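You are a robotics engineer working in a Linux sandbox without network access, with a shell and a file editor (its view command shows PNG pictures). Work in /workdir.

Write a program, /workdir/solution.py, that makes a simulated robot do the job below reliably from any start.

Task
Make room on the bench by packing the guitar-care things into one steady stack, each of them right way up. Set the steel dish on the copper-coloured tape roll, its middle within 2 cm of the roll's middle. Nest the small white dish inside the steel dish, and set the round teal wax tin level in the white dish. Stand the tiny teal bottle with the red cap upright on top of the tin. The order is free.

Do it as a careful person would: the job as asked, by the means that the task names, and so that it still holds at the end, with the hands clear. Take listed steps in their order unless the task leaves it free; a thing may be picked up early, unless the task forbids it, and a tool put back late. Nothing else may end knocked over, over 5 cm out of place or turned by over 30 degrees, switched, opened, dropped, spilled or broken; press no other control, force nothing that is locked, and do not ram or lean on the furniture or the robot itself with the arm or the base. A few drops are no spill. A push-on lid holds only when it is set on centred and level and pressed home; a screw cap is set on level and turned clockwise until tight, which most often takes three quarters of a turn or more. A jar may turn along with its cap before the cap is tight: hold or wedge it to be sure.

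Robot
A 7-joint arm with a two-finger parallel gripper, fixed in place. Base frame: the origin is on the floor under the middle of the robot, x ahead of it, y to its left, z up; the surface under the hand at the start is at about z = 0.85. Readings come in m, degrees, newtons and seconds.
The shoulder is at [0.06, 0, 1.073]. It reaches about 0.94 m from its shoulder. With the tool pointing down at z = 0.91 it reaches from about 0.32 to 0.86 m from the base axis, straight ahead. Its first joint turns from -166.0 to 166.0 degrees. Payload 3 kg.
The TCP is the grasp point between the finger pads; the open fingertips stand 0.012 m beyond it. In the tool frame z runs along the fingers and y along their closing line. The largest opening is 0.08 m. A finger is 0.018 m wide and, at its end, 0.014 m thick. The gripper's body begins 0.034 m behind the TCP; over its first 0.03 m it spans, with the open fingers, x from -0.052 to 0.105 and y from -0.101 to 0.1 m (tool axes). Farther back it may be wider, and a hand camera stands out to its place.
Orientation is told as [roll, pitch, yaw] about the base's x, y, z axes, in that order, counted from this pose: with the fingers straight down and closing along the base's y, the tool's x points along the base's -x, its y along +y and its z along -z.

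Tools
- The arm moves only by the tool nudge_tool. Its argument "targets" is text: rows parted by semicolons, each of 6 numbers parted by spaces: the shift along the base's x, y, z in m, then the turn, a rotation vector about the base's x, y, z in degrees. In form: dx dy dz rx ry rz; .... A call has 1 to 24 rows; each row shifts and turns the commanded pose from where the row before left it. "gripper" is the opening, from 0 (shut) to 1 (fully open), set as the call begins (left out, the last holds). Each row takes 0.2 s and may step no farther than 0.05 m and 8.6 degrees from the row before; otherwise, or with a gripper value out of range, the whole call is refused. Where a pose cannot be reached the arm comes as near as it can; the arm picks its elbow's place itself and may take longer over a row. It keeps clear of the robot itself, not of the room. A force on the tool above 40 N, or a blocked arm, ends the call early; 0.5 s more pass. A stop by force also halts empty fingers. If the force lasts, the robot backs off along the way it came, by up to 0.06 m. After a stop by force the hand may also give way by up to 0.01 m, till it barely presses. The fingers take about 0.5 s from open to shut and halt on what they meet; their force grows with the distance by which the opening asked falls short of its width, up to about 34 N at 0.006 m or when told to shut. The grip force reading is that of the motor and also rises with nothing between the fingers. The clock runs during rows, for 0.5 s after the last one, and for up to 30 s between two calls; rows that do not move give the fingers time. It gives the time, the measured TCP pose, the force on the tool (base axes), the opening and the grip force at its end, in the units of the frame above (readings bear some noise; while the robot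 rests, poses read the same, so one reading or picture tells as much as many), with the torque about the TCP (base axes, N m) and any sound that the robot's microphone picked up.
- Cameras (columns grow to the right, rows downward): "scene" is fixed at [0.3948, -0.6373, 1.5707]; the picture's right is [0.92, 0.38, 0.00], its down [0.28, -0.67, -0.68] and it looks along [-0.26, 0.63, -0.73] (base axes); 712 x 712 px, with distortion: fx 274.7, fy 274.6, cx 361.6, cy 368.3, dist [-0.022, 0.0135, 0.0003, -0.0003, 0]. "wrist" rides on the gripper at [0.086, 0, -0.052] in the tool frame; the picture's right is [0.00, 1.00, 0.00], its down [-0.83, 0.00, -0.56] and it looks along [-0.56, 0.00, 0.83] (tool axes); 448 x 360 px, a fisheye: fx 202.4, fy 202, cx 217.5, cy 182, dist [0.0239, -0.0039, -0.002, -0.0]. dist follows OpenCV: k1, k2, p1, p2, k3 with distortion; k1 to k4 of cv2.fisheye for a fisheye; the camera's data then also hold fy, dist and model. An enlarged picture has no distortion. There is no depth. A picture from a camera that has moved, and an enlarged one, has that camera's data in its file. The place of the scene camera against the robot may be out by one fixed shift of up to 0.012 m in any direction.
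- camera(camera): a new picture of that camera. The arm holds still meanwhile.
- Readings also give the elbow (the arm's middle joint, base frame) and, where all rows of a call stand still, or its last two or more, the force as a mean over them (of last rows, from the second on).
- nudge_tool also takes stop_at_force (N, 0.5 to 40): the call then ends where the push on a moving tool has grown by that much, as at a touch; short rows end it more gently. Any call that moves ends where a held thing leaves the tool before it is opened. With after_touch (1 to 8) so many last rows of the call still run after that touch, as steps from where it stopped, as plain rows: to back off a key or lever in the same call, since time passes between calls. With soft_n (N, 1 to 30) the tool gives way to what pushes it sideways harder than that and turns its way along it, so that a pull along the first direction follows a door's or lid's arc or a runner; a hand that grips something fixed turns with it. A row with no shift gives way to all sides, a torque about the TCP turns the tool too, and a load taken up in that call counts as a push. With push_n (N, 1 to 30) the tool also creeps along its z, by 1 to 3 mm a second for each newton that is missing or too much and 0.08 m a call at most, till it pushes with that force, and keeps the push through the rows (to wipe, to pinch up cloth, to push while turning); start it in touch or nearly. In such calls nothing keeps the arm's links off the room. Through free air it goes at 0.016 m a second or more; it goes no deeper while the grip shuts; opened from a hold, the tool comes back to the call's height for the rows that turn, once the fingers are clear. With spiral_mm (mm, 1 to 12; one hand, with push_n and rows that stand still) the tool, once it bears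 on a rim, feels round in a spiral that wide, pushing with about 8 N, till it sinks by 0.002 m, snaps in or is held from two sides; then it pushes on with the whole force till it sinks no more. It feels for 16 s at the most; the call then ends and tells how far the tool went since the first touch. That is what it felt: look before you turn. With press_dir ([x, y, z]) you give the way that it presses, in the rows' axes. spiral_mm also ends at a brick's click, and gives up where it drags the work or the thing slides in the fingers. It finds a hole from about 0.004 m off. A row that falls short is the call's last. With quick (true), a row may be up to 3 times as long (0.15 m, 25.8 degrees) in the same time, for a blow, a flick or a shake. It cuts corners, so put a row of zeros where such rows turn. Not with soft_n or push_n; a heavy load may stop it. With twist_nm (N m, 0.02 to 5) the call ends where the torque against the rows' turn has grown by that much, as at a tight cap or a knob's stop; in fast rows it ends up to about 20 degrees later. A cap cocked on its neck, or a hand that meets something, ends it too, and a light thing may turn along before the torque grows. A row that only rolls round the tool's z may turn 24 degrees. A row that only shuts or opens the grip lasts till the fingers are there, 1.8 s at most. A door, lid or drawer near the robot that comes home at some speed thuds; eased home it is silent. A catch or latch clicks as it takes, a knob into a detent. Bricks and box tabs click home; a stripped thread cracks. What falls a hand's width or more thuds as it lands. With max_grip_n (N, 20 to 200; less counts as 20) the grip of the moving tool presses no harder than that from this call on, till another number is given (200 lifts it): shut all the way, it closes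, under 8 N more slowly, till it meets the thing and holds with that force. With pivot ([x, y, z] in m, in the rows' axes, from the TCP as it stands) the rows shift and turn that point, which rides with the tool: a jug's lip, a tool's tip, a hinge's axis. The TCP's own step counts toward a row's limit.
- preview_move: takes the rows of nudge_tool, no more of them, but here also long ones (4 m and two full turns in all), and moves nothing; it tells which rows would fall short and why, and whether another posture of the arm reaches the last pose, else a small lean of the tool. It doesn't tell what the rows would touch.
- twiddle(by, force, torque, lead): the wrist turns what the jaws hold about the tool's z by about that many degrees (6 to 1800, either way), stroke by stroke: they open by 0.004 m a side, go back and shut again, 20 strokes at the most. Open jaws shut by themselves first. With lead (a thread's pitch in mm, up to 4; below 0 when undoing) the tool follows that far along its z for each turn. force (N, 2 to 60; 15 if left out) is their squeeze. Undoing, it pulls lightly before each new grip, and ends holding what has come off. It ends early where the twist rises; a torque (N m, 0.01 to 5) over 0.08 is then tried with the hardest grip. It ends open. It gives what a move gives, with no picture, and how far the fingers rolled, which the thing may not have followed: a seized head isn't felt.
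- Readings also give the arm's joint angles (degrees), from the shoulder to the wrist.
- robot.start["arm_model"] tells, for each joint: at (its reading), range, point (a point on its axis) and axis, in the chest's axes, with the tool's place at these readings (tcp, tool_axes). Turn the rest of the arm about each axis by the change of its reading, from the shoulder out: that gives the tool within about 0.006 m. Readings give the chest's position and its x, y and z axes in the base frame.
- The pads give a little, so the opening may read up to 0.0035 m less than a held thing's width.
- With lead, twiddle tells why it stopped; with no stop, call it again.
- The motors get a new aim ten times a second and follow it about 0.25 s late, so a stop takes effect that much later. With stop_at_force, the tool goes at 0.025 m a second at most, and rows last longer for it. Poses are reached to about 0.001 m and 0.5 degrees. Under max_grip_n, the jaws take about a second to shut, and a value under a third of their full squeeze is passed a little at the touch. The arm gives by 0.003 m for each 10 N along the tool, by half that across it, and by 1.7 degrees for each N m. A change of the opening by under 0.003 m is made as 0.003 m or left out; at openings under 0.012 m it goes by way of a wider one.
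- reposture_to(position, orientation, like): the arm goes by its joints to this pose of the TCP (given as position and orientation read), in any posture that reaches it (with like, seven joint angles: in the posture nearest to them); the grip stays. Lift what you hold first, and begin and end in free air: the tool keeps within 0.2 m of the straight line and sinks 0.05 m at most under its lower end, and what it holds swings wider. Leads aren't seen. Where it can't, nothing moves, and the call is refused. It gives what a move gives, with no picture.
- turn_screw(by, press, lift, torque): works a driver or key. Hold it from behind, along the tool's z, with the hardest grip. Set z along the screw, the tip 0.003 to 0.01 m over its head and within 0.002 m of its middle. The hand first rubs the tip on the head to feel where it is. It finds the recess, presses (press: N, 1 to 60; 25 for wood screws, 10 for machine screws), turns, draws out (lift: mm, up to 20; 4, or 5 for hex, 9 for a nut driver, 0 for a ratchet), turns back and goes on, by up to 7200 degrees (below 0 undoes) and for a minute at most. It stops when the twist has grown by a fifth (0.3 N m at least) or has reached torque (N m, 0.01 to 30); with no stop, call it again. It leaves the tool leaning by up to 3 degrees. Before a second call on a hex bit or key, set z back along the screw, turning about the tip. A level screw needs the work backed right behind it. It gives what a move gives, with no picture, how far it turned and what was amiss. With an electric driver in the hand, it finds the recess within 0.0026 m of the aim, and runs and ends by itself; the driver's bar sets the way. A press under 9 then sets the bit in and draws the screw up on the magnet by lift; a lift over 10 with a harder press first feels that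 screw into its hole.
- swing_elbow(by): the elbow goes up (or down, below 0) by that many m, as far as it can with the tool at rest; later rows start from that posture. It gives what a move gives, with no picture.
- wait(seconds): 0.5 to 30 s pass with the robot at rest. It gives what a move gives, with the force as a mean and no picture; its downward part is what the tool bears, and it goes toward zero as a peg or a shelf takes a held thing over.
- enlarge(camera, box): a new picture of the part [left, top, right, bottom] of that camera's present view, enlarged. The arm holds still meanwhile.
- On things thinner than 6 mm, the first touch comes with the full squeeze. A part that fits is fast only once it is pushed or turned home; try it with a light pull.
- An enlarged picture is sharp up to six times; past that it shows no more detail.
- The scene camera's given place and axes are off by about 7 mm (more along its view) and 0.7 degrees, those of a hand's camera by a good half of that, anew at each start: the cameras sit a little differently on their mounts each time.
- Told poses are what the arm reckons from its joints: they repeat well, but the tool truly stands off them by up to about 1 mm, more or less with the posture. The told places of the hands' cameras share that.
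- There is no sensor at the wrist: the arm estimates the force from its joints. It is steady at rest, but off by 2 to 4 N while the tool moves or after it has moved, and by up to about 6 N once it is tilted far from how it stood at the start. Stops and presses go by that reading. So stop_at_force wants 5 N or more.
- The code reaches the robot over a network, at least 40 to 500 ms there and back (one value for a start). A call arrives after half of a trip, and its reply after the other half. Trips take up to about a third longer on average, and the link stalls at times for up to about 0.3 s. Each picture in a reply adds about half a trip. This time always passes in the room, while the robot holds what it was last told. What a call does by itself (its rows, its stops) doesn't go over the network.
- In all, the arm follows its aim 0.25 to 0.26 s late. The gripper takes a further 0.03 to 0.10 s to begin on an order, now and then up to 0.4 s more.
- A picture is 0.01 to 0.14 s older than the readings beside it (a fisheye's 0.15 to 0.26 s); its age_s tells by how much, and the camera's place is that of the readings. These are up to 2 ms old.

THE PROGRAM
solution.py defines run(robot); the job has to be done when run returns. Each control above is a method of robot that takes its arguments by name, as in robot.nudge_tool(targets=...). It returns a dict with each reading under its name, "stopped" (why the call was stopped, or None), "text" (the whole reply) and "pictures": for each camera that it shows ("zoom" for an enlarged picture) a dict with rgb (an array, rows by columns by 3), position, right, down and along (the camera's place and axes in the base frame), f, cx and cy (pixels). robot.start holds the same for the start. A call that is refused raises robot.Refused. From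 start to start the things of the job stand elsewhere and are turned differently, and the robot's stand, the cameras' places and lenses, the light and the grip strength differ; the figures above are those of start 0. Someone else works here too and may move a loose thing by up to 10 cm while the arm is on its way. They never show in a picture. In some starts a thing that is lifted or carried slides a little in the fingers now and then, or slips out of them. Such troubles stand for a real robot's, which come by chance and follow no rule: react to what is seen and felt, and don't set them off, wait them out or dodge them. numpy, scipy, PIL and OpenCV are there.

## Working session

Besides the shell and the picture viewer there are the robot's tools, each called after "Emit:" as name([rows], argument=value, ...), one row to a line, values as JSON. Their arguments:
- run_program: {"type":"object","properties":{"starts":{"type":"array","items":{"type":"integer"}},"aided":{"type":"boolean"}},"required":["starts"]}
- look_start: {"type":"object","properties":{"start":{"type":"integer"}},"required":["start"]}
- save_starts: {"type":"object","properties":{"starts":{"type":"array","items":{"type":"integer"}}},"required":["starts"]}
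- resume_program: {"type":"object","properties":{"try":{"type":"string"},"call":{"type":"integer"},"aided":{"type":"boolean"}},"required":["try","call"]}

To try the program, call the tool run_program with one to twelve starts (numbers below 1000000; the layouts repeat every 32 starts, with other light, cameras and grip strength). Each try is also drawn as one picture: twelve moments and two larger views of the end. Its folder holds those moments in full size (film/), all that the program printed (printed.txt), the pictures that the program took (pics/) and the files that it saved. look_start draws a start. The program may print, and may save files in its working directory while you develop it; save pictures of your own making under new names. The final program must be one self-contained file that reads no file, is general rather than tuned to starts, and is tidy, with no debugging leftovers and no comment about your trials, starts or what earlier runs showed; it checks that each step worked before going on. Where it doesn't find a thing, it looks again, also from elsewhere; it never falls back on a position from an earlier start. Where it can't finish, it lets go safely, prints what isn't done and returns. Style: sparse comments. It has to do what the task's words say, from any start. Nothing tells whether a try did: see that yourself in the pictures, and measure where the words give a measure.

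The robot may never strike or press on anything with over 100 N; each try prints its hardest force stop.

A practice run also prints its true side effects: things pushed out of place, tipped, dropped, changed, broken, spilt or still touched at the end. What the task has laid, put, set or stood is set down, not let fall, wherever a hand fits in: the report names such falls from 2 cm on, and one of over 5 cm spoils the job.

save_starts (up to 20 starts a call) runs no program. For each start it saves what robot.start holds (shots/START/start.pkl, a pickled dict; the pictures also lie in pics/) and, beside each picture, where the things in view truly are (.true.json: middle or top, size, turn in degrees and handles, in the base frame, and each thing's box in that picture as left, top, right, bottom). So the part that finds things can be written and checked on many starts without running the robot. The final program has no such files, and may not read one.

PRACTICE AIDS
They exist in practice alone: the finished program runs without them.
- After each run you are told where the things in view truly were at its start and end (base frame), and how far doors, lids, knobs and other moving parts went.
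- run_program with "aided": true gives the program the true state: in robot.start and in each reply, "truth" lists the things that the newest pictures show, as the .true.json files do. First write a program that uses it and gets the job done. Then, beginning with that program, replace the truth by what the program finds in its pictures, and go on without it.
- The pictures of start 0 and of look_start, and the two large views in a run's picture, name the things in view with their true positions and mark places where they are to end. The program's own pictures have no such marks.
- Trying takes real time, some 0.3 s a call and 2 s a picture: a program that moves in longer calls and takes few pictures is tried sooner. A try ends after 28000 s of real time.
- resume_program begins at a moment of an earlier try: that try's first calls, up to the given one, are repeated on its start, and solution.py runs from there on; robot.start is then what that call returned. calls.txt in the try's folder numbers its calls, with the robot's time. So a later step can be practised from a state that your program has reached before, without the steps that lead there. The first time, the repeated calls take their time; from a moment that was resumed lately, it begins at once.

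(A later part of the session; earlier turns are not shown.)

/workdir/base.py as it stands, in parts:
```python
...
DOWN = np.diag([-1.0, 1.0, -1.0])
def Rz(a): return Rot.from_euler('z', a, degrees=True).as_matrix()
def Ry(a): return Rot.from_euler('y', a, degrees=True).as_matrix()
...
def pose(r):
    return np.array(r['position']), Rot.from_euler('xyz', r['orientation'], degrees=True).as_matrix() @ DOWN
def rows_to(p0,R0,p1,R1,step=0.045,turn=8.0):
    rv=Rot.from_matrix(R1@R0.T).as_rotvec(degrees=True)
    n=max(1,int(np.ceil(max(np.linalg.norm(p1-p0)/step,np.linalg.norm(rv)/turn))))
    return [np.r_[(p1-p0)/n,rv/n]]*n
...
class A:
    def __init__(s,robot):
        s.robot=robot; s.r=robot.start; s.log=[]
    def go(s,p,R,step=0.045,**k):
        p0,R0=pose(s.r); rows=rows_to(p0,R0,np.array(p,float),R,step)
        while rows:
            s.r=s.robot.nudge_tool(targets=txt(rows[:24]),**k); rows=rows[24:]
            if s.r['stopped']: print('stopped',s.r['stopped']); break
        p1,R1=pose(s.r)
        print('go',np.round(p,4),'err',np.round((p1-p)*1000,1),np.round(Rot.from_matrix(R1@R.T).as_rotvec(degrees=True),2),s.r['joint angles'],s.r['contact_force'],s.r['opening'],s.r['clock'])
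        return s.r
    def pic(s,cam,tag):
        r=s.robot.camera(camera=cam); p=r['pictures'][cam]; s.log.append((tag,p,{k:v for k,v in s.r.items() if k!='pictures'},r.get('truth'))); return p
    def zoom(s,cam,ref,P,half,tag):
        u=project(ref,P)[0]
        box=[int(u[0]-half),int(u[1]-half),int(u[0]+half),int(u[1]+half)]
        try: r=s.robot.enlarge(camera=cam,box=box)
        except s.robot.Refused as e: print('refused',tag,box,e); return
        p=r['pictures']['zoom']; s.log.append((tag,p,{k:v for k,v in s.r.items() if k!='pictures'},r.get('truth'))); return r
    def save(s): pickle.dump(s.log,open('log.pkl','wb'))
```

Emit:
run_program(starts=[2], aided=true)

```text
start 2: the program ran to its end; ended at 40 s after 57 calls; force stops 0; side effects: none; picture: runs/004_start2/film.png
truly, at the start (base frame, m): steel parts dish middle [0.617, 0.104, 0.865], turned 138.0 degrees; roll of copper tape middle [0.792, -0.049, 0.862], turned 157.0 degrees; small oil dish middle [0.476, 0.217, 0.864], turned 64.0 degrees; wax tin middle [0.438, 0.104, 0.865], turned 140.0 degrees; small oil bottle middle [0.655, 0.573, 0.878], turned -45.0 degrees
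truly, at the end (base frame, m): steel parts dish middle [0.617, 0.104, 0.865], turned 138.0 degrees; roll of copper tape middle [0.792, -0.049, 0.862], turned 157.0 degrees; small oil dish middle [0.476, 0.217, 0.864], turned 64.0 degrees; small oil bottle middle [0.655, 0.573, 0.878], turned -45.0 degrees; neck rest middle [0.6, 0.532, 0.877], turned -45.0 degrees; rotary tool switch middle [0.708, 0.586, 0.903], slid to 0.0 (shut 0.0, open 0.008); cordless rotary tool middle [0.698, 0.569, 0.881], turned 151.0 degrees; neck screw middle [0.592, 0.511, 0.858], turned -14.0 degrees; long blue microfibre cloth middle [0.731, 0.528, 0.869]; rubber tool cradle middle [0.715, 0.599, 0.868], turned -29.0 degrees; short blue microfibre cloth middle [0.693, 0.644, 0.871]; black bench mat middle [0.565, 0.613, 0.851], turned -45.0 degrees; stained rag middle [0.517, 0.512, 0.88], its own corners [[0.441, 0.565, 0.854], [0.538, 0.419, 0.855], [0.596, 0.465, 0.857], [0.511, 0.59, 0.853]], 71% lying open; teal polishing cloth middle [0.604, 0.677, 0.871], its own corners [[0.526, 0.685, 0.854], [0.597, 0.597, 0.856], [0.682, 0.677, 0.854], [0.608, 0.754, 0.858]], 74% lying open; white wire offcut middle [0.752, 0.478, 0.865]; box of string ends middle [0.784, 0.564, 0.871], turned 26.0 degrees
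truly, parts that move: felt polishing wheel turns from 0 (shut) to 360 (open) degrees: -0 at the start, -0 to -0 on the way, -0 at the end; rotary tool switch slides from 0 (shut) to 8 (open) mm: 0 at the start, 0 to 0 on the way, 0 at the end; bass knob turns from 0 (shut) to 300 (open) degrees: 0 at the start, 0 to 0 on the way, 0 at the end; treble knob turns from 0 (shut) to 300 (open) degrees: 0 at the start, 0 to 0 on the way, 0 at the end; level knob turns from 0 (shut) to 300 (open) degrees: 0 at the start, 0 to 0 on the way, 0 at the end; fan rotor turns from 0 (shut) to 360 (open) degrees: -0 at the start, -0 to -0 on the way, -0 at the end; fan head turns from -20 (shut) to 20 (open) degrees: 0 at the start, 0 to 0 on the way, 0 at the end
, 4.7, 36.4, -3.5] [-2.1, -0.1, 0.6] 0.0801 14.0
go [0.4051 0.18   1.    ] err [ 0.  -0.  -0.6] [-0.13  0.04 -0.25] [16.1, -22.5, 11.7, 153.1, 5.7, 49.1, -4.1] [0.5, -0.7, -0.2] 0.0801 15.3
go [0.676 0.115 1.   ] err [ 0.3 -1.2  0.5] [0.29 0.06 0.02] [6.3, 17.4, 4.4, 106.1, -1.2, 56.6, 0.6] [0.7, -0.1, -0.1] 0.0801 17.3
go [0.676 0.115 1.   ] err [ 0.4  0.8 -0.6] [ 0.23 -0.16  0.12] [6.5, 17.4, 4.5, 106.3, -1.3, 56.2, 0.8] [0.7, -0.8, 0.3] 0.0801 18.1
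go [0.676 0.115 1.   ] err [-0.5  0.2  0.5] [-0.47 -0.19 -0.38] [6.8, 17.2, 4.3, 106.3, -2.1, 56.4, 1.8] [0.5, -0.1, -0.1] 0.0801 19.1
go [0.5384 0.0893 1.    ] err [-0.5 -0.2 -0.4] [0.1  0.02 0.22] [6.1, -5.1, 4.4, 135.9, 0.7, 49.2, -0.7] [2.1, -1.0, 0.1] 0.0801 20.7
go [0.5384 0.0893 0.93  ] err [0.6 0.1 1.2] [0.08 0.12 0.22] [6.0, 2.2, 4.5, 139.0, -0.1, 38.9, -0.1] [-0.1, -0.5, -0.6] 0.0801 21.7
go [0.5384 0.0893 1.    ] err [-0.6 -0.1 -1.3] [ 0.08  0.12 -0.28] [6.0, -5.1, 4.5, 136.0, 0.7, 49.2, -0.2] [1.1, 0.6, -1.2] 0.0801 22.9
go [ 0.8519 -0.053   1.    ] err [1.2 0.2 0.7] [-0.01 -0.1   0.13] [-3.3, 62.4, -1.7, 30.8, 1.5, 86.7, -0.4] [-0.2, 0.5, -0.5] 0.0801 25.7
go [ 0.8519 -0.053   1.    ] err [-1.3  0.2 -0.5] [0.   0.   0.13] [-3.2, 59.6, -1.8, 36.0, 1.5, 84.4, -0.5] [0.8, 0.3, 0.8] 0.0801 26.5
go [ 0.8519 -0.053   1.    ] err [-0.1 -0.5  0. ] [-0.01 -0.1  -0.47] [-3.2, 60.7, -1.8, 34.0, 1.6, 85.3, 0.0] [-0.3, -0.3, -0.9] 0.0801 27.5
go [ 0.7122 -0.0437  1.    ] err [0.6 0.9 0.9] [-0.01 -0.1   0.13] [-1.8, 21.9, -2.2, 99.2, 0.9, 58.8, -0.6] [0.0, 0.0, 0.5] 0.0801 29.4
go [ 0.7122 -0.0437  0.93  ] err [ 0.3 -0.9  0.3] [0.   0.   0.03] [-2.1, 27.0, -2.0, 102.3, 1.2, 50.7, -0.9] [1.2, -0.6, 1.9] 0.0801 30.3
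go [ 0.7122 -0.0437  1.    ] err [-0.7  0.6 -0.9] [0.   0.   0.13] [-1.9, 21.9, -2.1, 99.5, 0.9, 58.7, -0.6] [-0.2, 1.0, -0.2] 0.0801 31.6
go [ 0.7115 -0.0431  1.1   ] err [0.  0.1 0.3] [0. 0. 0.] [-1.9, 17.6, -2.2, 90.6, 0.7, 71.8, -0.5] [-0.6, 0.1, -1.2] 0.0801 32.8
go [0.55 0.25 1.1 ] err [ 0.3 -0.2  0. ] [-0.42  0.15 -0.22] [13.5, -0.6, 13.6, 114.8, -0.1, 66.1, -16.6] [0.7, -2.3, 0.2] 0.0801 35.1
go [0.5686 0.4898 1.05  ] err [0.3 0.  0.9] [-0.21 -0.07 -0.12] [29.6, 31.2, 19.2, 79.1, -10.5, 71.6, 5.7] [1.0, -0.5, 1.3] 0.0801 36.9
go [0.6118 0.5314 1.    ] err [-0.8  0.3 -0.1] [0.21 0.06 0.21] [31.0, 39.2, 17.9, 76.2, -13.2, 56.4, 6.3] [0.6, -0.4, 0.7] 0.0801 38.1
go [0.6334 0.5522 0.96  ] err [-0.1 -0.3 -0.5] [0.35 0.06 0.16] [32.0, 45.2, 16.7, 73.6, -15.0, 47.9, 7.0] [0.0, 0.9, 1.9] 0.0801 39.4
```

```bash
cd /workdir; ls runs/004_start2 runs/004_start2/pics | head -100; head -c 5000 runs/004_start2/printed.txt; head -20 runs/004_start2/calls.txt
```

```text
runs/004_start2:
calls.txt
film
film.png
log.pkl
pics
printed.txt
solution.py

runs/004_start2/pics:
000_scene.json
000_scene.png
000_wrist.json
000_wrist.png
001_zoom.json
001_zoom.png
002_zoom.json
002_zoom.png
003_zoom.json
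003_zoom.png
004_zoom.json
004_zoom.png
005_zoom.json
005_zoom.png
008_wrist.json
008_wrist.png
009_zoom.json
009_zoom.png
014_wrist.json
014_wrist.png
015_zoom.json
015_zoom.png
020_wrist.json
020_wrist.png
021_zoom.json
021_zoom.png
025_wrist.json
025_wrist.png
026_zoom.json
026_zoom.png
031_wrist.json
031_wrist.png
032_zoom.json
032_zoom.png
036_wrist.json
036_wrist.png
037_zoom.json
037_zoom.png
042_wrist.json
042_wrist.png
043_zoom.json
043_zoom.png
048_wrist.json
048_wrist.png
049_zoom.json
049_zoom.png
055_wrist.json
055_wrist.png
056_zoom.json
056_zoom.png
058_wrist.json
058_wrist.png
059_zoom.json
059_zoom.png
061_wrist.json
061_wrist.png
062_zoom.json
062_zoom.png
063_scene.json
063_scene.png
11.72 times; it has an f, cx and cy of its own
{'position': array([0.4106, 0.6395, 1.4119]), 'right': array([-0.7   , -0.7142,  0.    ]), 'down': array([-0.48  ,  0.4705, -0.7405]), 'along': array([ 0.5288, -0.5183, -0.6721]), 'f': 3359.5, 'cx': 1152.1, 'cy': -1219.4, 'age_s': 0.064} (712, 712, 3) dict_keys(['stopped', 'text', '11.72 times; it has an f, cx and cy of its own', 'truth', 'pictures'])
go [0.4959 0.1199 1.    ] err [0.4 0.5 0.2] [-0.02 -0.32  0.12] [8.9, -11.0, 6.5, 142.4, 1.5, 48.3, -1.2] [0.2, -0.5, -0.7] 0.0801 2.3
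go [0.4959 0.1199 1.    ] err [-0.5 -0.5  0. ] [-0.01  0.41  0.02] [9.0, -10.9, 6.3, 142.1, 1.7, 49.1, -1.4] [1.1, 0.6, -0.1] 0.0801 3.1
clock: 3.1
position: [0.4954, 0.1194, 1.0]
orientation: [0.1, 0.4, 15.4]
contact_force: [1.1, 0.6, -0.1]
wrist_torque: [-0.15, 0.13, 0.02]
opening: 0.0801
grip_force: 0.0
joint angles: [9.0, -10.9, 6.3, 142.1, 1.7, 49.1, -1.4]
elbow: [0.0789, 0.012, 1.3992]
joints allow a turn about the tool's z of: [120.0, -210.0]
chest position: [-0.0002, -0.0, 1.073]
chest axes: [[1.0, 0.0, 0.0], [0.0, 1.0, 0.0], [0.0, 0.0, 1.0]] dict_keys(['stopped', 'text', 'clock', 'position', 'orientation', 'contact_force', 'wrist_torque', 'opening', 'grip_force', 'joint angles', 'elbow', "joints allow a turn about the tool's z of", 'chest position', 'chest axes', 'truth', 'pictures']) dict_keys([])
3.41 times; it has an f, cx and cy of its own
{'position': array([0.4129, 0.0972, 1.0531]), 'right': array([-0.2678,  0.9635,  0.0028]), 'down': array([0.8005, 0.2209, 0.5572]), 'along': array([ 0.5362,  0.1514, -0.8304]), 'f': 689.6, 'cx': 230.4, 'cy': 596.6, 'age_s': 0.184} (448, 448, 3)
go [0.4959 0.1199 1.    ] err [0.1 0.3 0.1] [ 0.05 -0.19  0.02] [9.0, -11.0, 6.4, 142.3, 1.6, 48.5, -1.3] [0.5, 0.8, -0.3] 0.0801 4.2
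go [0.3609 0.0828 1.    ] err [-0.2 -0.3 -0.3] [ 0.08 -0.29  0.02] [10.6, -39.0, 5.1, 165.7, 4.1, 52.9, -3.3] [1.1, 0.6, 0.1] 0.0801 5.6
go [0.3609 0.0828 0.93  ] err [ 0.8 -0.2  0.2] [0.06 0.54 0.02] [10.6, -27.8, 5.7, 169.9, 4.6, 38.4, -3.4] [1.1, 0.1, -0.1] 0.0801 6.6
go [0.3609 0.0828 1.    ] err [-0.6  0.2  0.1] [-0.07 -0.12  0.02] [10.7, -39.0, 5.3, 165.6, 4.0, 53.2, -3.1] [-0.4, 1.2, 0.3] 0.0801 7.8
go [0.5292 0.2447 1.    ] err [ 0.2  0.6 -0.1] [ 0.    0.   -0.25] [14.7, 1.8, 12.9, 127.6, -0.5, 50.7, 0.6] [-1.2, -1.4, -0.7] 0.0801 9.8
go [0.5292 0.2447 1.    ] err [0.  0.3 0.1] [0.   0.   0.15] [14.7, 1.7, 12.9, 127.6, -0.5, 50.7, 0.2] [-0.3, -1.5, -0.7] 0.0801 10.6
go [0.5292 0.2447 1.    ] err [ 0.  -0.7  0. ] [ 0.05 -0.09 -0.25] [14.6, 1.7, 12.9, 127.7, -0.5, 50.6, 0.5] [0.5, -0.6, 0.2] 0.0801 11.7
go [0.4051 0.18   1.    ] err [ 0.  -0.4  0.1] [-0.04 -0.14  0.25] [16.2, -22.6, 11.6, 153.2, 5.8, 49.1, -4.7] [-0.1, 0.2, 0.2] 0.0801 13.0
go [0.4051 0.18   0.93  ] err [0.  0.5 0.5] [-0.18  0.13  0.25] [15.5, -13.3, 12.8, 156.9, 4.7, 36.4, -3.5] [-2.1, -0.1, 0.6] 0.0801 14.0
go [0.4051 0.18   1.    ] err [ 0.  -0.  -0.6] [-0.13  0.04 -0.25] [16.1, -22.5, 11.7, 153.1, 5.7, 49.1, -4.1] [0.5, -0.7, -0.2] 0.0801 15.3
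go [0.676 0.115 1.   ] err [ 0.3 -1.2  0.5] [0.29 0.06 0.02] [6.3, 17.4, 4.4, 106.1, -1.2, 56.6, 0.6] [0.7, -0.1, -0.1] 0.0801 17.3
go [0.676 0.115 1.   ] err [ 0.4  0.8 -0.6] [ 0.23 -0.16  0.12] [6.5, 17.4, 4.5, 106.3, -1.3, 56.2, 0.8] [0.7, -0.8, 0.3] 0.0801 18.1
go [0.676 0.115 1.   ] err [-0.5  0.2  0.5] [-0.47 -0.19 -0.38] [6.8, 17.2, 4.3, 106.3, -2.1, 56.4, 1.8] [0.5, -0.1, -0.1] 0.0801 19.1
go [0.5384 0.0893 1.    ] err [-0.5 -0.2 -0.4] [0.1  0.02 0.22] [6.1, -5.1, 4.4, 135.9, 0.7, 49.2, -0.7] [2.1, -1.0, 0.1] 0.0801 20.7
go [0.5384 0.0893 0.93  ] err [0.6 0.1 1.2] [0.08 0.12 0.22] [6.0, 2.2, 4.5, 139.0, -0.1, 38.9, -0.1] [-0.1, -0.5, -0.6] 0.0801 21.7
go [0.5384 0.0893 1.    ] err [-0.6 -0.1 -1.3] [ 0.08  0.12 -0.28] [6.0, -5.1, 4.5, 136.0, 0.7, 49.2, -0.2] [1.1, 0.6, -1.2] 0.0801 22.9
go [ 0.8519 -0.053   1.    ] err [1.2 0.2 0.7] [-0.01 -0.1   0.13] [-3.3, 62.4, -1.7, 30.8, 1.5, 86.7, -0.4] [-0.2, 0.5, -0.5] 0.0801 25.7
go [ 0.8519 -0.053   1.    ] err [-1.3  0.2 -0.5] [0.   0.   0.13] [-3.2, 59.6, -1.8, 36.0, 1.5, 84.4, -0.5] [0.8, 0.3, 0.8] 0.0801 26.5
go [ 0.8519 -0.053   1.    ] err [-0.1 -0.5  0. ] [-0.01 -0.1  -0.47] [-3.2, 60.7, -1.8, 34.0, 1.6, 85.3, 0.0] [-0.3, -0.3, -0.9] 0.0801 27.5
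go [ 0.7122 -0.0437  1.    ] err [0.6 0.9 0.9] [-0.01 -0.1   0.13] [-1.8, 21.9, -2.2, 99.2, 0.9, 58.8, -0.6] [0.0, 0.0, 0.5] 0.0801 29.4
go [ 0.7122 -0.0437  0.93  ] err [ 0.3 -0.9  0.3] [0.   0.   0.03] [-2.1, 27.0, -2.0, 102.3, 1.2, 50.7, -0.9] [1.2, -0.6, 1.9] 0.0801 30.3
go [ 0.7122 -0.0437  1.    ] err [-0.7  0.6 -0.9] [0.   0.   0.13] [-1.9, 21.9, -2.1, 99.5, 0.9, 58.7, -0.6] [-0.2, 1.0, -0.2] 0.0801 31.6
go [ 0.7115 -0.0431  1.1   ] err [0.  0.1 0.3] [0. 0. 0.] [-1.9, 17.6, -2.2, 90.6, 0.7, 71.8, -0.5] [-0.6, 0.1, -1.2] 0.0801 32.8
go [0.55 0.25 1.1 ] err [ 0.3 -0.2  0. ] [-0.42  0.15 -0.22] [13.5, -0.6, 13.6, 114.8, -0.1, 66.1, -16.6] [0.7, -2.3, 0.2] 0.0801 35.1
go [0.5686 0.4898 1.05  ] err [0.3 0.  0.9] [-0.21 -0.07 -0.12] [29.6, 31.2, 1 0.1 s enlarge
2 0.3 s enlarge
3 0.4 s enlarge
4 0.6 s enlarge
5 0.7 s enlarge
6 2.3 s nudge_tool
7 3.1 s nudge_tool
8 3.2 s camera
9 3.4 s enlarge
10 4.2 s nudge_tool
11 5.6 s nudge_tool
12 6.6 s nudge_tool
13 6.7 s camera
14 6.8 s enlarge
15 7.8 s nudge_tool
16 9.8 s nudge_tool
17 10.6 s nudge_tool
18 10.7 s camera
19 10.8 s enlarge
20 11.7 s nudge_tool
```

```bash
cd /workdir; python3 -c "
import cv2,numpy as np,pickle
L=pickle.load(open('runs/004_start2/log.pkl','rb'))
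for t,p,r,_ in L: print(t,p['rgb'].shape,round(p['f']))
def mont(ims,n,s):
    ims=[cv2.resize(np.ascontiguousarray(i[:,:,::-1]),(s,int(s*i.shape[0]/i.shape[1]))) for i in ims]
    ims=[cv2.copyMakeBorder(i[:s],0,max(0,s-i.shape[0]),0,0,0) for i in ims]
    while len(ims)%n: ims.append(ims[0]*0)
    return np.vstack([np.hstack(ims[k:k+n]) for k in range(0,len(ims),n)])
cv2.imwrite('v/a.png',mont([p['rgb'] for t,p,r,_ in L if t.startswith('scene')],3,600))
cv2.imwrite('v/b.png',mont([p['rgb'] for t,p,r,_ in L if t.startswith('zoom')],4,448))
cv2.imwrite('v/c.png',mont([p['rgb'] for t,p,r,_ in L if t.startswith('wrist')],4,448))
"
```

```text
scene roll of copper tape (712, 712, 3) 3383
scene steel parts dish (712, 712, 3) 3378
scene small oil dish (712, 712, 3) 3355
scene wax tin (712, 712, 3) 3341
scene small oil bottle (712, 712, 3) 3360
wrist wax tin (360, 448, 3) 202
zoom wax tin (448, 448, 3) 690
wrist wax tin (360, 448, 3) 202
zoom wax tin (448, 448, 3) 760
wrist small oil dish (360, 448, 3) 202
zoom small oil dish (448, 448, 3) 422
wrist small oil dish (360, 448, 3) 202
zoom small oil dish (448, 448, 3) 475
wrist steel parts dish (360, 448, 3) 202
zoom steel parts dish (448, 448, 3) 418
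wrist steel parts dish (360, 448, 3) 202
zoom steel parts dish (448, 448, 3) 475
wrist roll of copper tape (360, 448, 3) 202
zoom roll of copper tape (448, 448, 3) 424
wrist roll of copper tape (360, 448, 3) 202
zoom roll of copper tape (448, 448, 3) 477
wrist bottle (360, 448, 3) 202
zoom bottle (448, 448, 3) 689
wrist bottle (360, 448, 3) 202
zoom bottle (448, 448, 3) 712
wrist bottle (360, 448, 3) 202
zoom bottle (448, 448, 3) 712
scene end (712, 712, 3) 287
```

View /workdir/v/a.png

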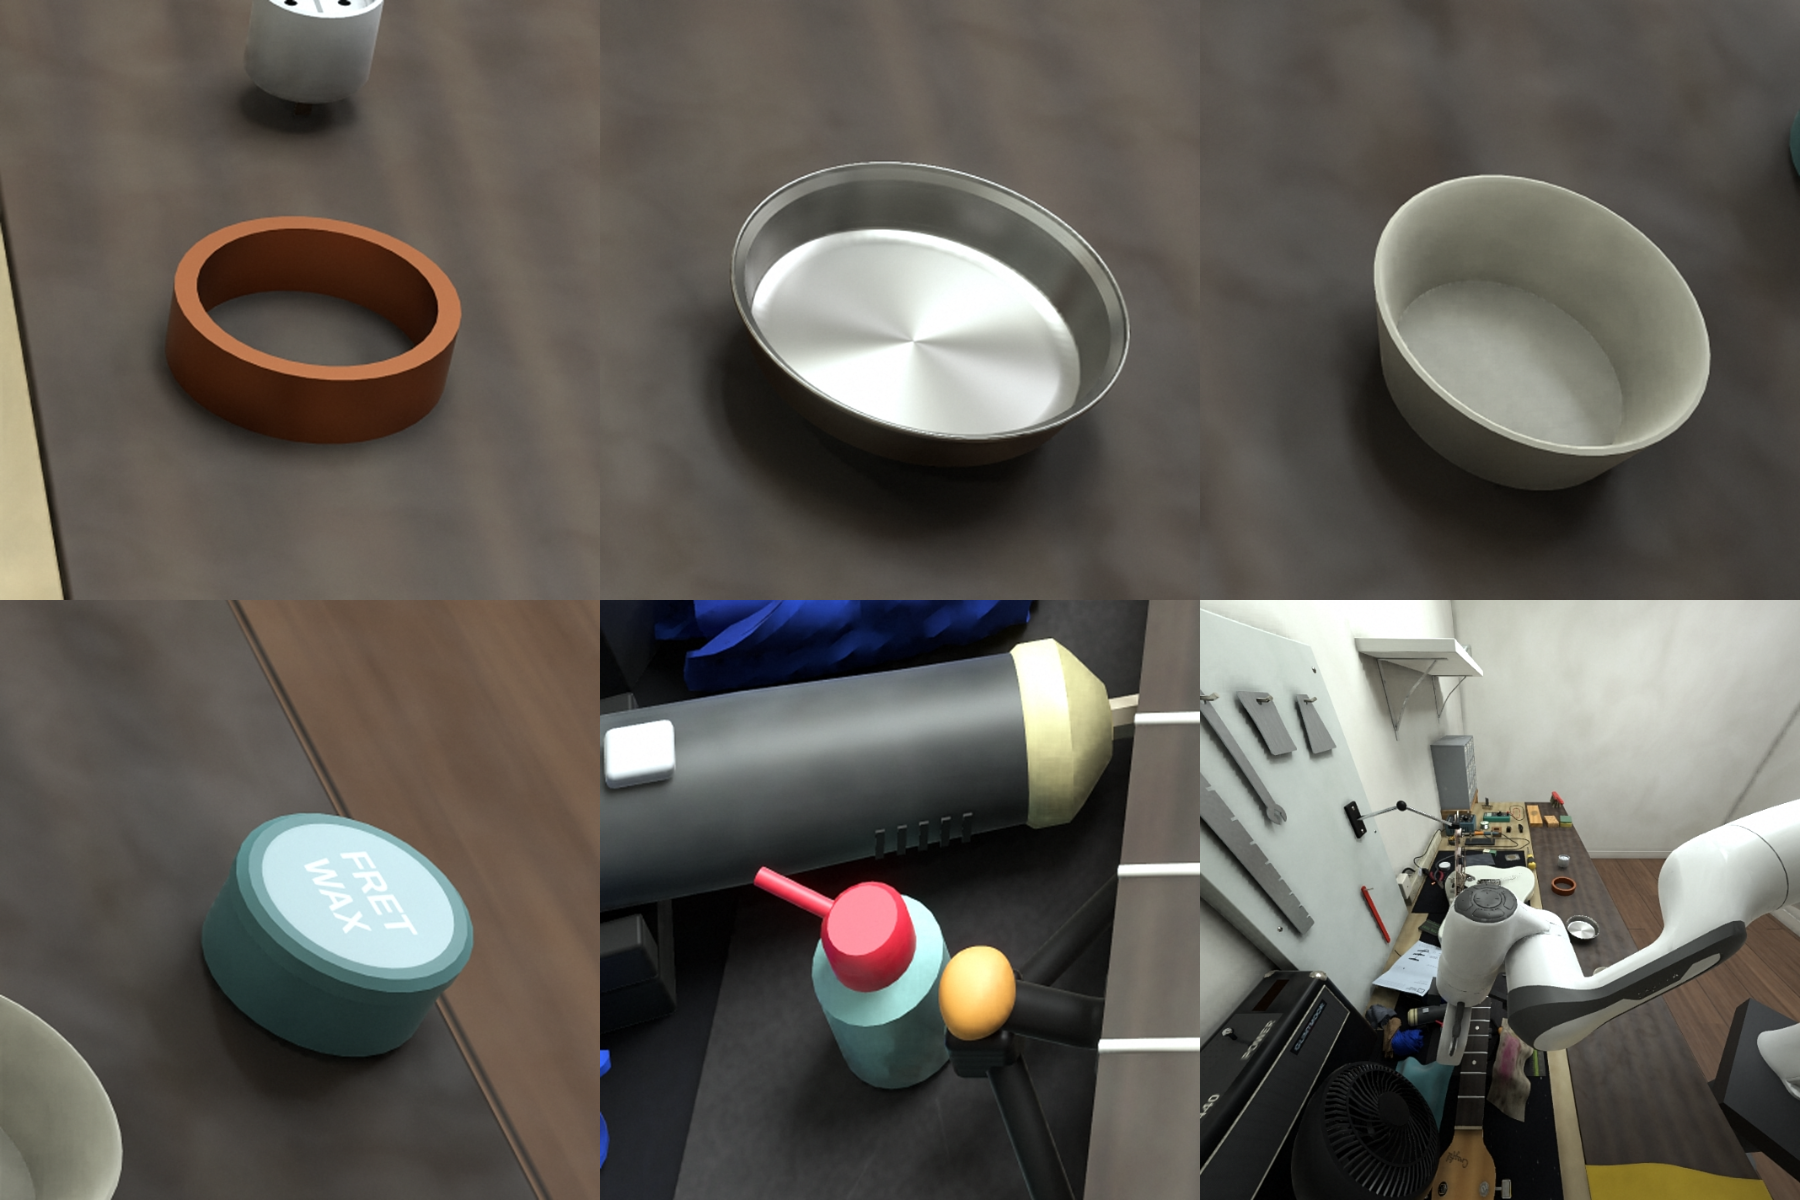

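View /workdir/v/b.png

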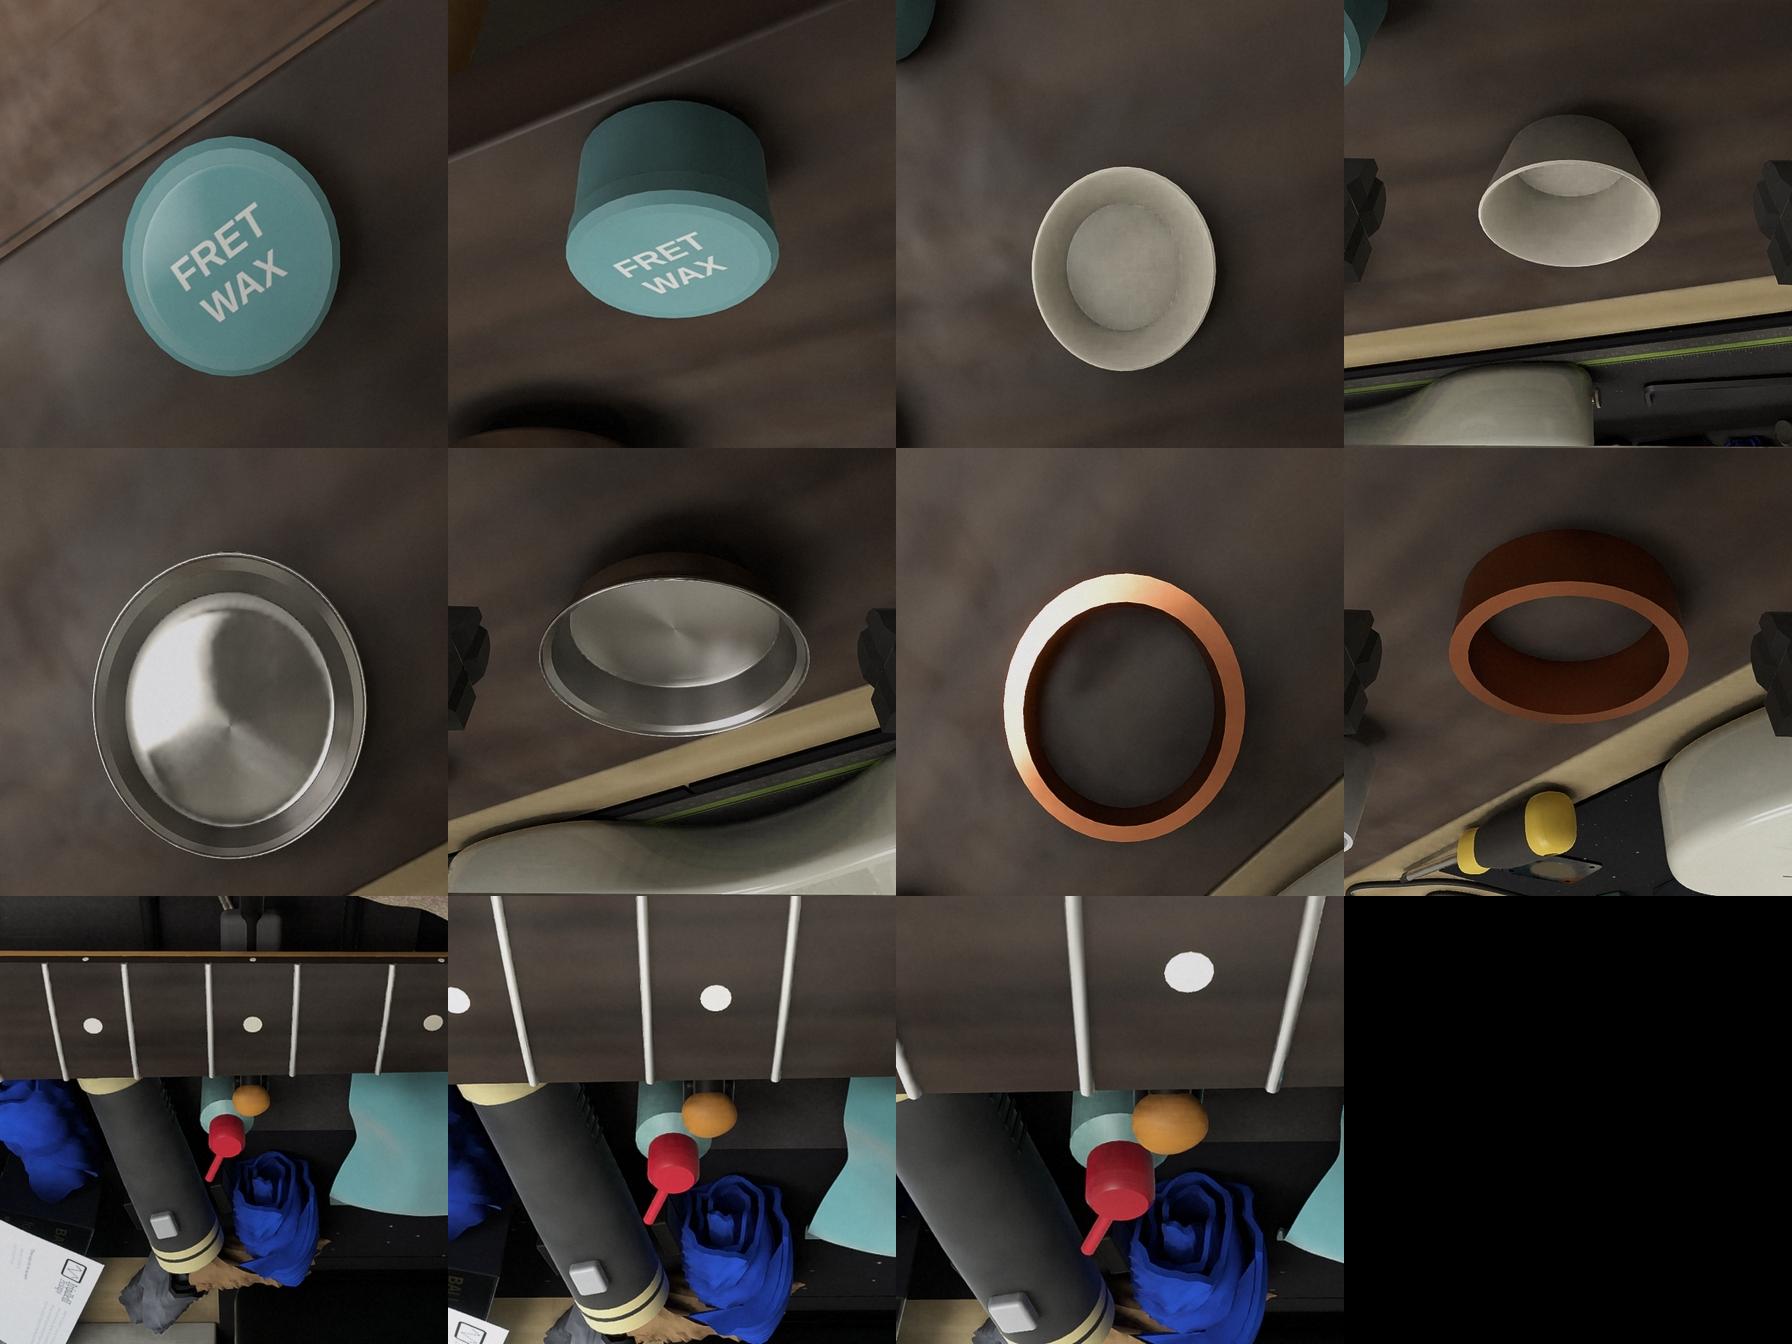

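View /workdir/v/c.png

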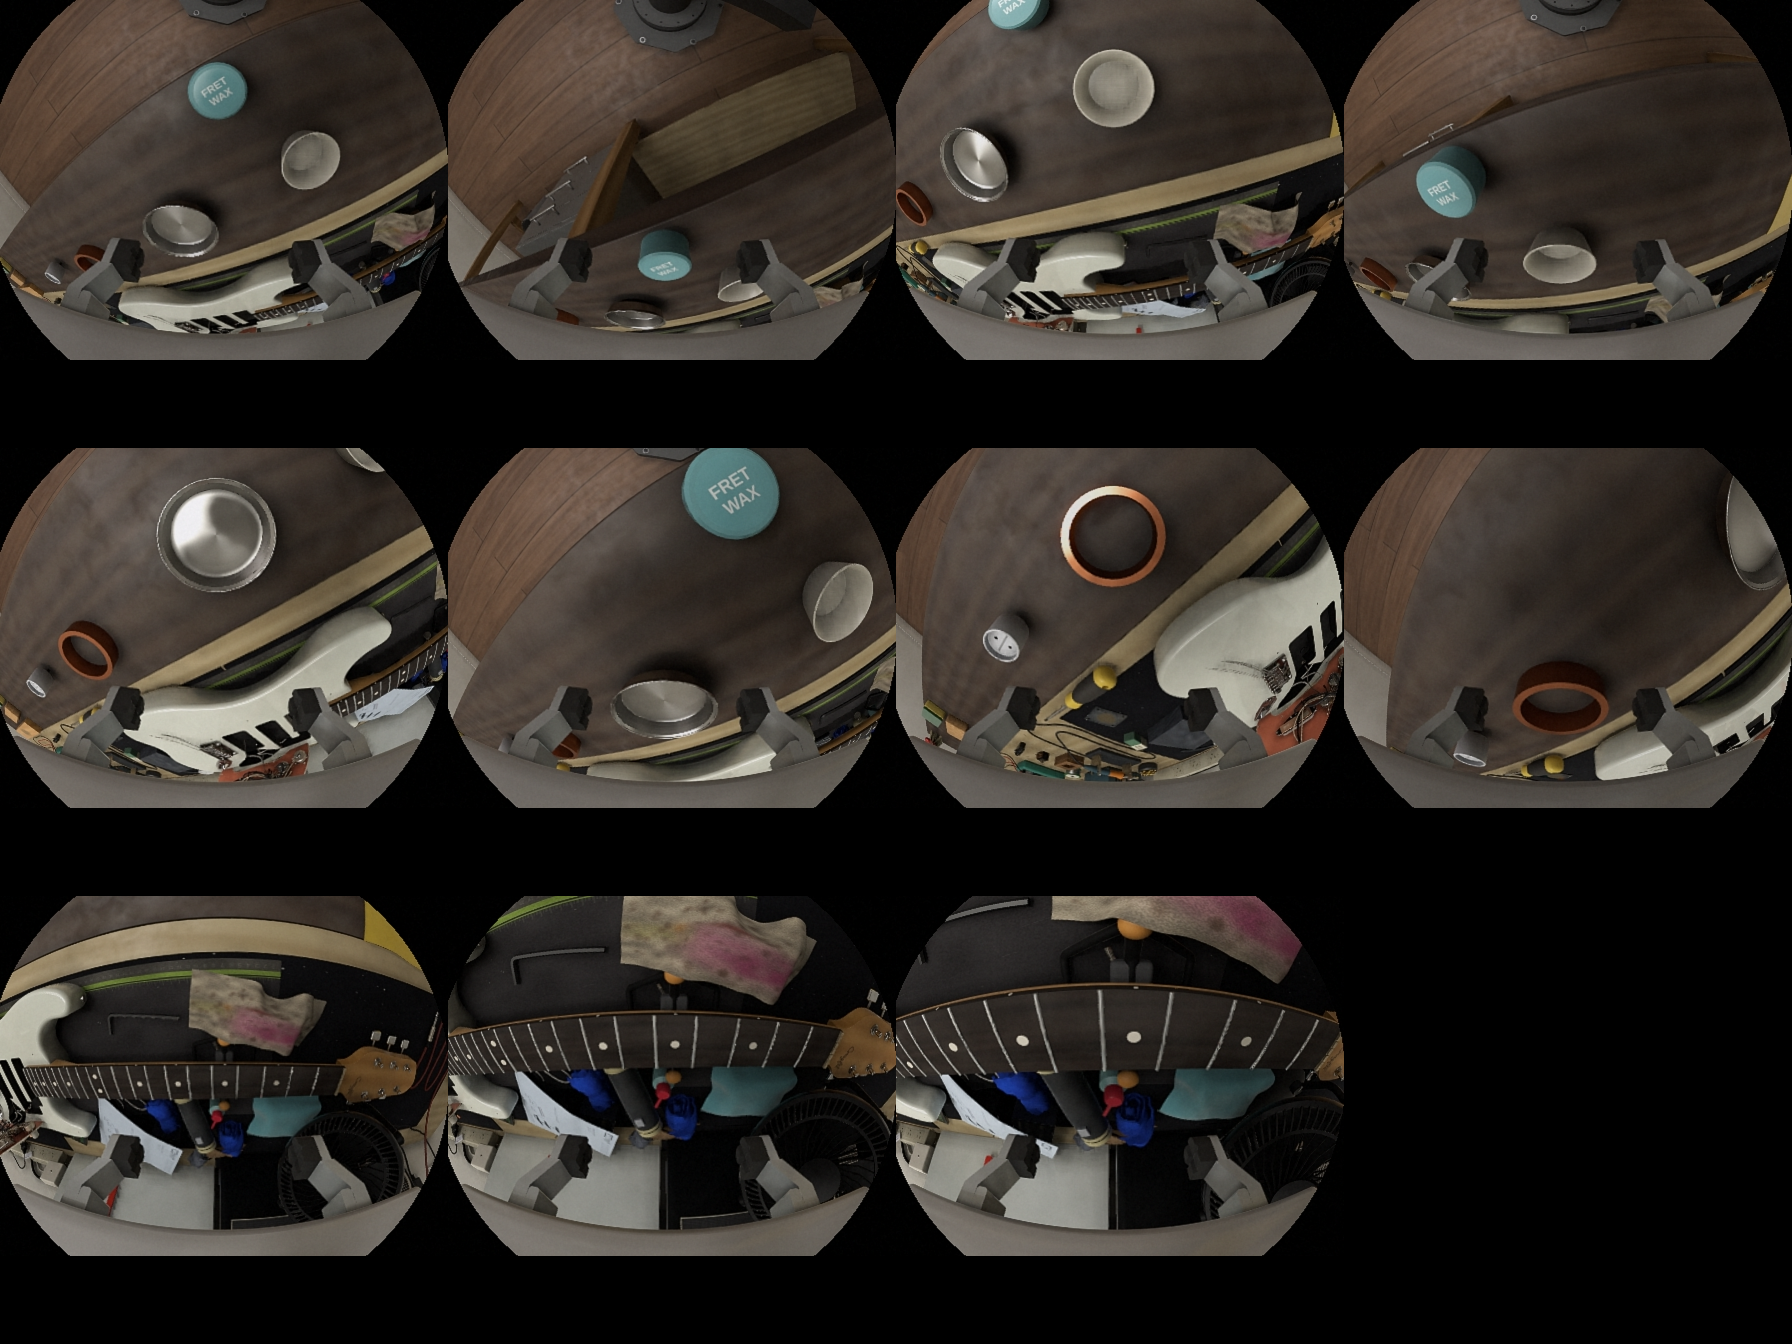

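```bash
cd /workdir; python3 - <<'E'
s=open('base.py').read()
s=s.replace("s.robot=robot; s.r=robot.start; s.log=[]","s.robot=robot; s.r=robot.start; s.log=[]; s.cmd=pose(s.r)")
s=s.replace("p0,R0=pose(s.r); rows=rows_to(p0,R0,np.array(p,float),R,step)","p0,R0=s.cmd; p=np.array(p,float); rows=rows_to(p0,R0,p,R,step); s.cmd=(p,R)")
s=s.replace("print('stopped',s.r['stopped']); break","print('stopped',s.r['stopped']); s.cmd=pose(s.r); break")
s=s.replace("        print('go',","        if VERB: print('go',").replace("DOWN =","VERB=True\nDOWN =")
open('base.py','w').write(s)
E
cat base.py > solution.py; cat >> solution.py <<'E'
def run(robot):
    a=A(robot)
    T={t['name']:t for t in robot.start['truth']}
    sc=robot.start['pictures']['scene']
    b=np.array(T['small oil bottle']['centre']); yaw=T['small oil bottle']['yaw']; B=Rz(yaw)
    def W(x,y,z): 
        p=b+B@np.array([x,y,0]); p[2]=z; return p
    a.zoom('scene',sc,W(0,0.03,0.95),170,'scene area')
    a.zoom('scene',sc,W(0,0.0,0.89),60,'scene bottle')
    # hand, seen from the scene camera
    cam=sc['position']; p=W(0.1,-0.3,1.15)
    d=cam-p; az=np.degrees(np.arctan2(d[1],d[0])); el=np.degrees(np.arctan2(d[2],np.hypot(*d[:2])))
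    print(az,el,np.linalg.norm(d))
    az0=np.degrees(np.arctan2(p[1],p[0]-0.06))
    for y in [-90,-45,0,45,90,135,180]:
        a.go(p,Rz(az0+y)@DOWN)
        a.zoom('scene',sc,p+[0,0,0.06],110,'hand %d'%y)
    for (x,y,z,yw,t) in [(0.0,-0.12,1.1,180,10),(0.08,-0.1,1.08,135,10),(0.1,-0.1,1.08,90,0),(0.1,-0.05,1.05,45,0),(0.1,-0.05,1.05,0,0),(0.0,-0.15,1.02,0,15),(-0.12,-0.2,1.0,-30,20),(0.0,-0.3,0.97,0,30)]:
        a.go(W(x,y,z),Rz(yaw+90)@Ry(-t)@Rz(yw)@DOWN)
        w=a.pic('wrist','wrist'); a.zoom('wrist',w,W(-0.04,0.03,0.92),100,'zoom area'); a.zoom('wrist',w,W(0,0,0.89),35,'zoom bottle')
    a.save()
E
```

```text
(no output)
```

Emit:
run_program(starts=[3], aided=true)

```text
start 3: the program ran to its end; ended at 51 s after 48 calls; force stops 0; side effects: none; picture: runs/005_start3/film.png
truly, at the start (base frame, m): steel parts dish middle [0.344, 0.149, 0.865], turned 142.0 degrees; roll of copper tape middle [0.527, -0.008, 0.862], turned -37.0 degrees; small oil dish middle [0.286, 0.39, 0.864], turned -5.0 degrees; wax tin middle [0.19, 0.502, 0.865], turned -16.0 degrees; small oil bottle middle [0.479, 0.609, 0.878], turned -45.0 degrees; yellow duster middle [-0.019, 0.573, 0.851], its own corners [[-0.21, 0.575, 0.851], [-0.029, 0.388, 0.851], [0.162, 0.569, 0.851], [-0.019, 0.755, 0.851]], 100% lying open; a string tuning key middle [0.21, 0.703, 0.884], turned to 0.0 degrees (shut 0.0, open 360.0); low e tuning key middle [0.233, 0.675, 0.884], turned to 0.0 degrees (shut 0.0, open 360.0); d string tuning key middle [0.188, 0.731, 0.884], turned to 0.0 degrees (shut 0.0, open 360.0); guitar lead plug, guitar end middle [0.089, 0.789, 0.859], turned -45.0 degrees; stained rag middle [0.34, 0.547, 0.88], its own corners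 [[0.264, 0.6, 0.854], [0.361, 0.455, 0.855], [0.419, 0.5, 0.857], [0.334, 0.625, 0.853]], 71% lying open; g string tuning key middle [0.259, 0.802, 0.884], turned to -0.0 degrees (shut 0.0, open 360.0); b string tuning key middle [0.287, 0.78, 0.884], turned to -0.0 degrees (shut 0.0, open 360.0); high e tuning key middle [0.315, 0.757, 0.884], turned to -0.0 degrees (shut 0.0, open 360.0); fan rotor middle [0.387, 0.763, 0.985], turned to -0.0 degrees (shut 0.0, open 360.0); fan head middle [0.387, 0.764, 0.985], turned to 0.0 degrees (shut -20.0, open 20.0)
truly, at the end (base frame, m): steel parts dish middle [0.344, 0.149, 0.865], turned 142.0 degrees; roll of copper tape middle [0.527, -0.008, 0.862], turned -37.0 degrees; small oil dish middle [0.286, 0.39, 0.864], turned -5.0 degrees; wax tin middle [0.19, 0.502, 0.865], turned -16.0 degrees; small oil bottle middle [0.479, 0.609, 0.878], turned -45.0 degrees; stained rag middle [0.34, 0.547, 0.88], its own corners [[0.264, 0.6, 0.854], [0.361, 0.455, 0.855], [0.419, 0.5, 0.857], [0.334, 0.625, 0.853]], 71% lying open; maple offcut middle [0.342, 0.56, 0.88], turned -55.0 degrees; truss rod wrench middle [0.454, 0.446, 0.858], turned -45.0 degrees; neck rest middle [0.423, 0.567, 0.877], turned -45.0 degrees; felt polishing wheel middle [0.482, 0.532, 0.867], turned to -0.0 degrees (shut 0.0, open 360.0); low e tuning key middle [0.233, 0.675, 0.884], turned to 0.0 degrees (shut 0.0, open 360.0); black bench mat middle [0.388, 0.648, 0.851], turned -45.0 degrees; a string tuning key middle [0.21, 0.703, 0.884], turned to 0.0 degrees (shut 0.0, open 360.0); cordless rotary tool middle [0.522, 0.604, 0.881], turned 151.0 degrees; grey ruled work mat middle [0.59, 0.378, 0.854], turned -45.0 degrees; long blue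 microfibre cloth middle [0.554, 0.563, 0.869]
truly, parts that move: a string tuning key turns from 0 (shut) to 360 (open) degrees: 0 at the start, 0 to 0 on the way, 0 at the end; low e tuning key turns from 0 (shut) to 360 (open) degrees: 0 at the start, 0 to 0 on the way, 0 at the end; d string tuning key turns from 0 (shut) to 360 (open) degrees: 0 at the start, 0 to 0 on the way, 0 at the end; g string tuning key turns from 0 (shut) to 360 (open) degrees: -0 at the start, -0 to -0 on the way, -0 at the end; b string tuning key turns from 0 (shut) to 360 (open) degrees: -0 at the start, -0 to -0 on the way, -0 at the end; high e tuning key turns from 0 (shut) to 360 (open) degrees: -0 at the start, -0 to -0 on the way, -0 at the end; fan rotor turns from 0 (shut) to 360 (open) degrees: -0 at the start, -0 to -0 on the way, -0 at the end; fan head turns from -20 (shut) to 20 (open) degrees: 0 at the start, 0 to 0 on the way, 0 at the end
refused scene area [-16, 437, 323, 777] -16 is not a number from 0 to 712
111.06594074418494 37.82881161737689 0.42295479601125247
go [0.3376 0.3262 1.15  ] err [ 0.4 -0.1  0.4] [0.27 0.16 0.1 ] [64.2, -24.2, -12.8, 131.3, -5.1, 72.4, 94.3] [0.1, 1.2, -0.9] 0.0801 3.5
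go [0.3376 0.3262 1.15  ] err [-0.1  0.3  0.4] [ 0.02 -0.2   0.3 ] [71.8, -25.1, -19.0, 131.2, -8.5, 72.8, 52.0] [0.1, 0.0, 0.2] 0.0801 6.2
go [0.3376 0.3262 1.15  ] err [-0.1 -0.1  0.3] [ 0.08 -0.06  0.1 ] [79.5, -26.5, -25.5, 131.1, -11.6, 73.3, 10.0] [-0.8, 0.3, 0.5] 0.0801 8.8
go [0.3376 0.3262 1.15  ] err [0.  0.3 0.9] [-0.01  0.1   0.2 ] [87.6, -28.3, -32.1, 130.6, -15.1, 74.5, -31.9] [0.2, 1.6, 0.1] 0.0801 11.5
go [0.3376 0.3262 1.15  ] err [0.3 0.6 0.2] [-0.14 -0.01  0.2 ] [97.6, -31.7, -39.8, 130.3, -20.4, 76.1, -72.4] [-1.0, 0.5, 0.4] 0.0801 14.1
go [0.3376 0.3262 1.15  ] err [0.1 0.4 0.5] [-0.09 -0.11  0.1 ] [106.5, -36.4, -45.9, 129.9, -25.9, 78.5, -112.4] [-0.2, 1.4, -1.0] 0.0801 16.8
go [0.3376 0.3262 1.15  ] err [-0.5  0.1  0.1] [ 0.09 -0.21  0.1 ] [116.1, -43.4, -51.5, 129.3, -33.0, 82.4, -151.2] [0.4, 1.0, 0.1] 0.0801 19.4
go [0.3941 0.5241 1.1   ] err [ 1.3 -0.3  0.6] [-0.21  0.07  0.18] [103.8, 9.7, -48.4, 108.4, 6.3, 55.7, -171.9] [-0.4, -1.0, 0.6] 0.0801 22.5
refused zoom area [83, -62, 283, 137] -62 is not a number from 0 to 360
go [0.4649 0.4817 1.08  ] err [0.2 0.5 0.7] [-0.01  0.15 -0.06] [101.3, 14.4, -55.0, 108.5, 14.1, 53.9, -139.1] [0.9, -0.1, 0.2] 0.0801 26.1
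go [0.479  0.4676 1.08  ] err [-0.1 -0.5  0.3] [-0.07 -0.21 -0.2 ] [100.5, 24.5, -61.2, 98.7, 22.5, 70.3, -101.1] [-0.2, 1.0, 0.5] 0.0801 29.9
go [0.5144 0.5029 1.05  ] err [ 0.7 -0.3  1.1] [ 0.1 -0.  -0.2] [93.1, 38.9, -60.7, 86.9, 34.7, 74.7, -61.3] [-0.4, 1.2, -0.4] 0.0801 33.7
go [0.5144 0.5029 1.05  ] err [ 0.9 -0.7  1.2] [-0.   -0.14 -0.2 ] [96.6, 43.8, -67.9, 86.3, 41.0, 77.5, -19.3] [-0.5, -0.3, -1.3] 0.0801 37.5
go [0.3729 0.5029 1.02  ] err [ 1.1 -0.3  1.1] [ 0.21  0.07 -0.15] [138.0, 35.6, -85.4, 122.3, 46.3, 47.2, -16.7] [1.4, -0.6, 0.4] 0.0801 40.8
go [0.2527 0.5524 1.    ] err [ 0.2 -0.2  0.1] [ 0.   -0.07 -0.44] [118.3, 6.6, -46.8, 130.1, -9.6, 27.9, 65.6] [1.5, -1.4, 2.0] 0.0801 45.5
go [0.2669 0.3969 0.97  ] err [-0.5  0.4  0.9] [ 0.  -0.   0.2] [104.4, -18.6, -48.6, 155.8, -72.7, 18.9, 75.2] [0.9, -2.0, 1.8] 0.0801 49.0
```

```bash
cd /workdir; cat > vis.py <<'E'
import cv2,numpy as np,pickle
def mont(ims,n,s,bgr=False):
    ims=[cv2.resize(np.ascontiguousarray(i if bgr else i[:,:,::-1]),(s,int(s*i.shape[0]/i.shape[1])),interpolation=cv2.INTER_AREA) for i in ims]
    h=max(i.shape[0] for i in ims)
    ims=[cv2.copyMakeBorder(i,0,h-i.shape[0],0,0,0) for i in ims]
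    while len(ims)%n: ims.append(ims[0]*0)
    return np.vstack([np.hstack(ims[k:k+n]) for k in range(0,len(ims),n)])
E
python3 -c "
from vis import *
L=pickle.load(open('runs/005_start3/log.pkl','rb'))
g=lambda i:(255*(i/255.)**0.6).astype(np.uint8)
cv2.imwrite('v/a.png',mont([p['rgb'] for t,p,r,_ in L if t.startswith('hand') or t.startswith('scene')],4,450))
cv2.imwrite('v/b.png',mont([g(p['rgb']) for t,p,r,_ in L if t.startswith('zoom')],4,448))
"
```

```text
(no output)
```

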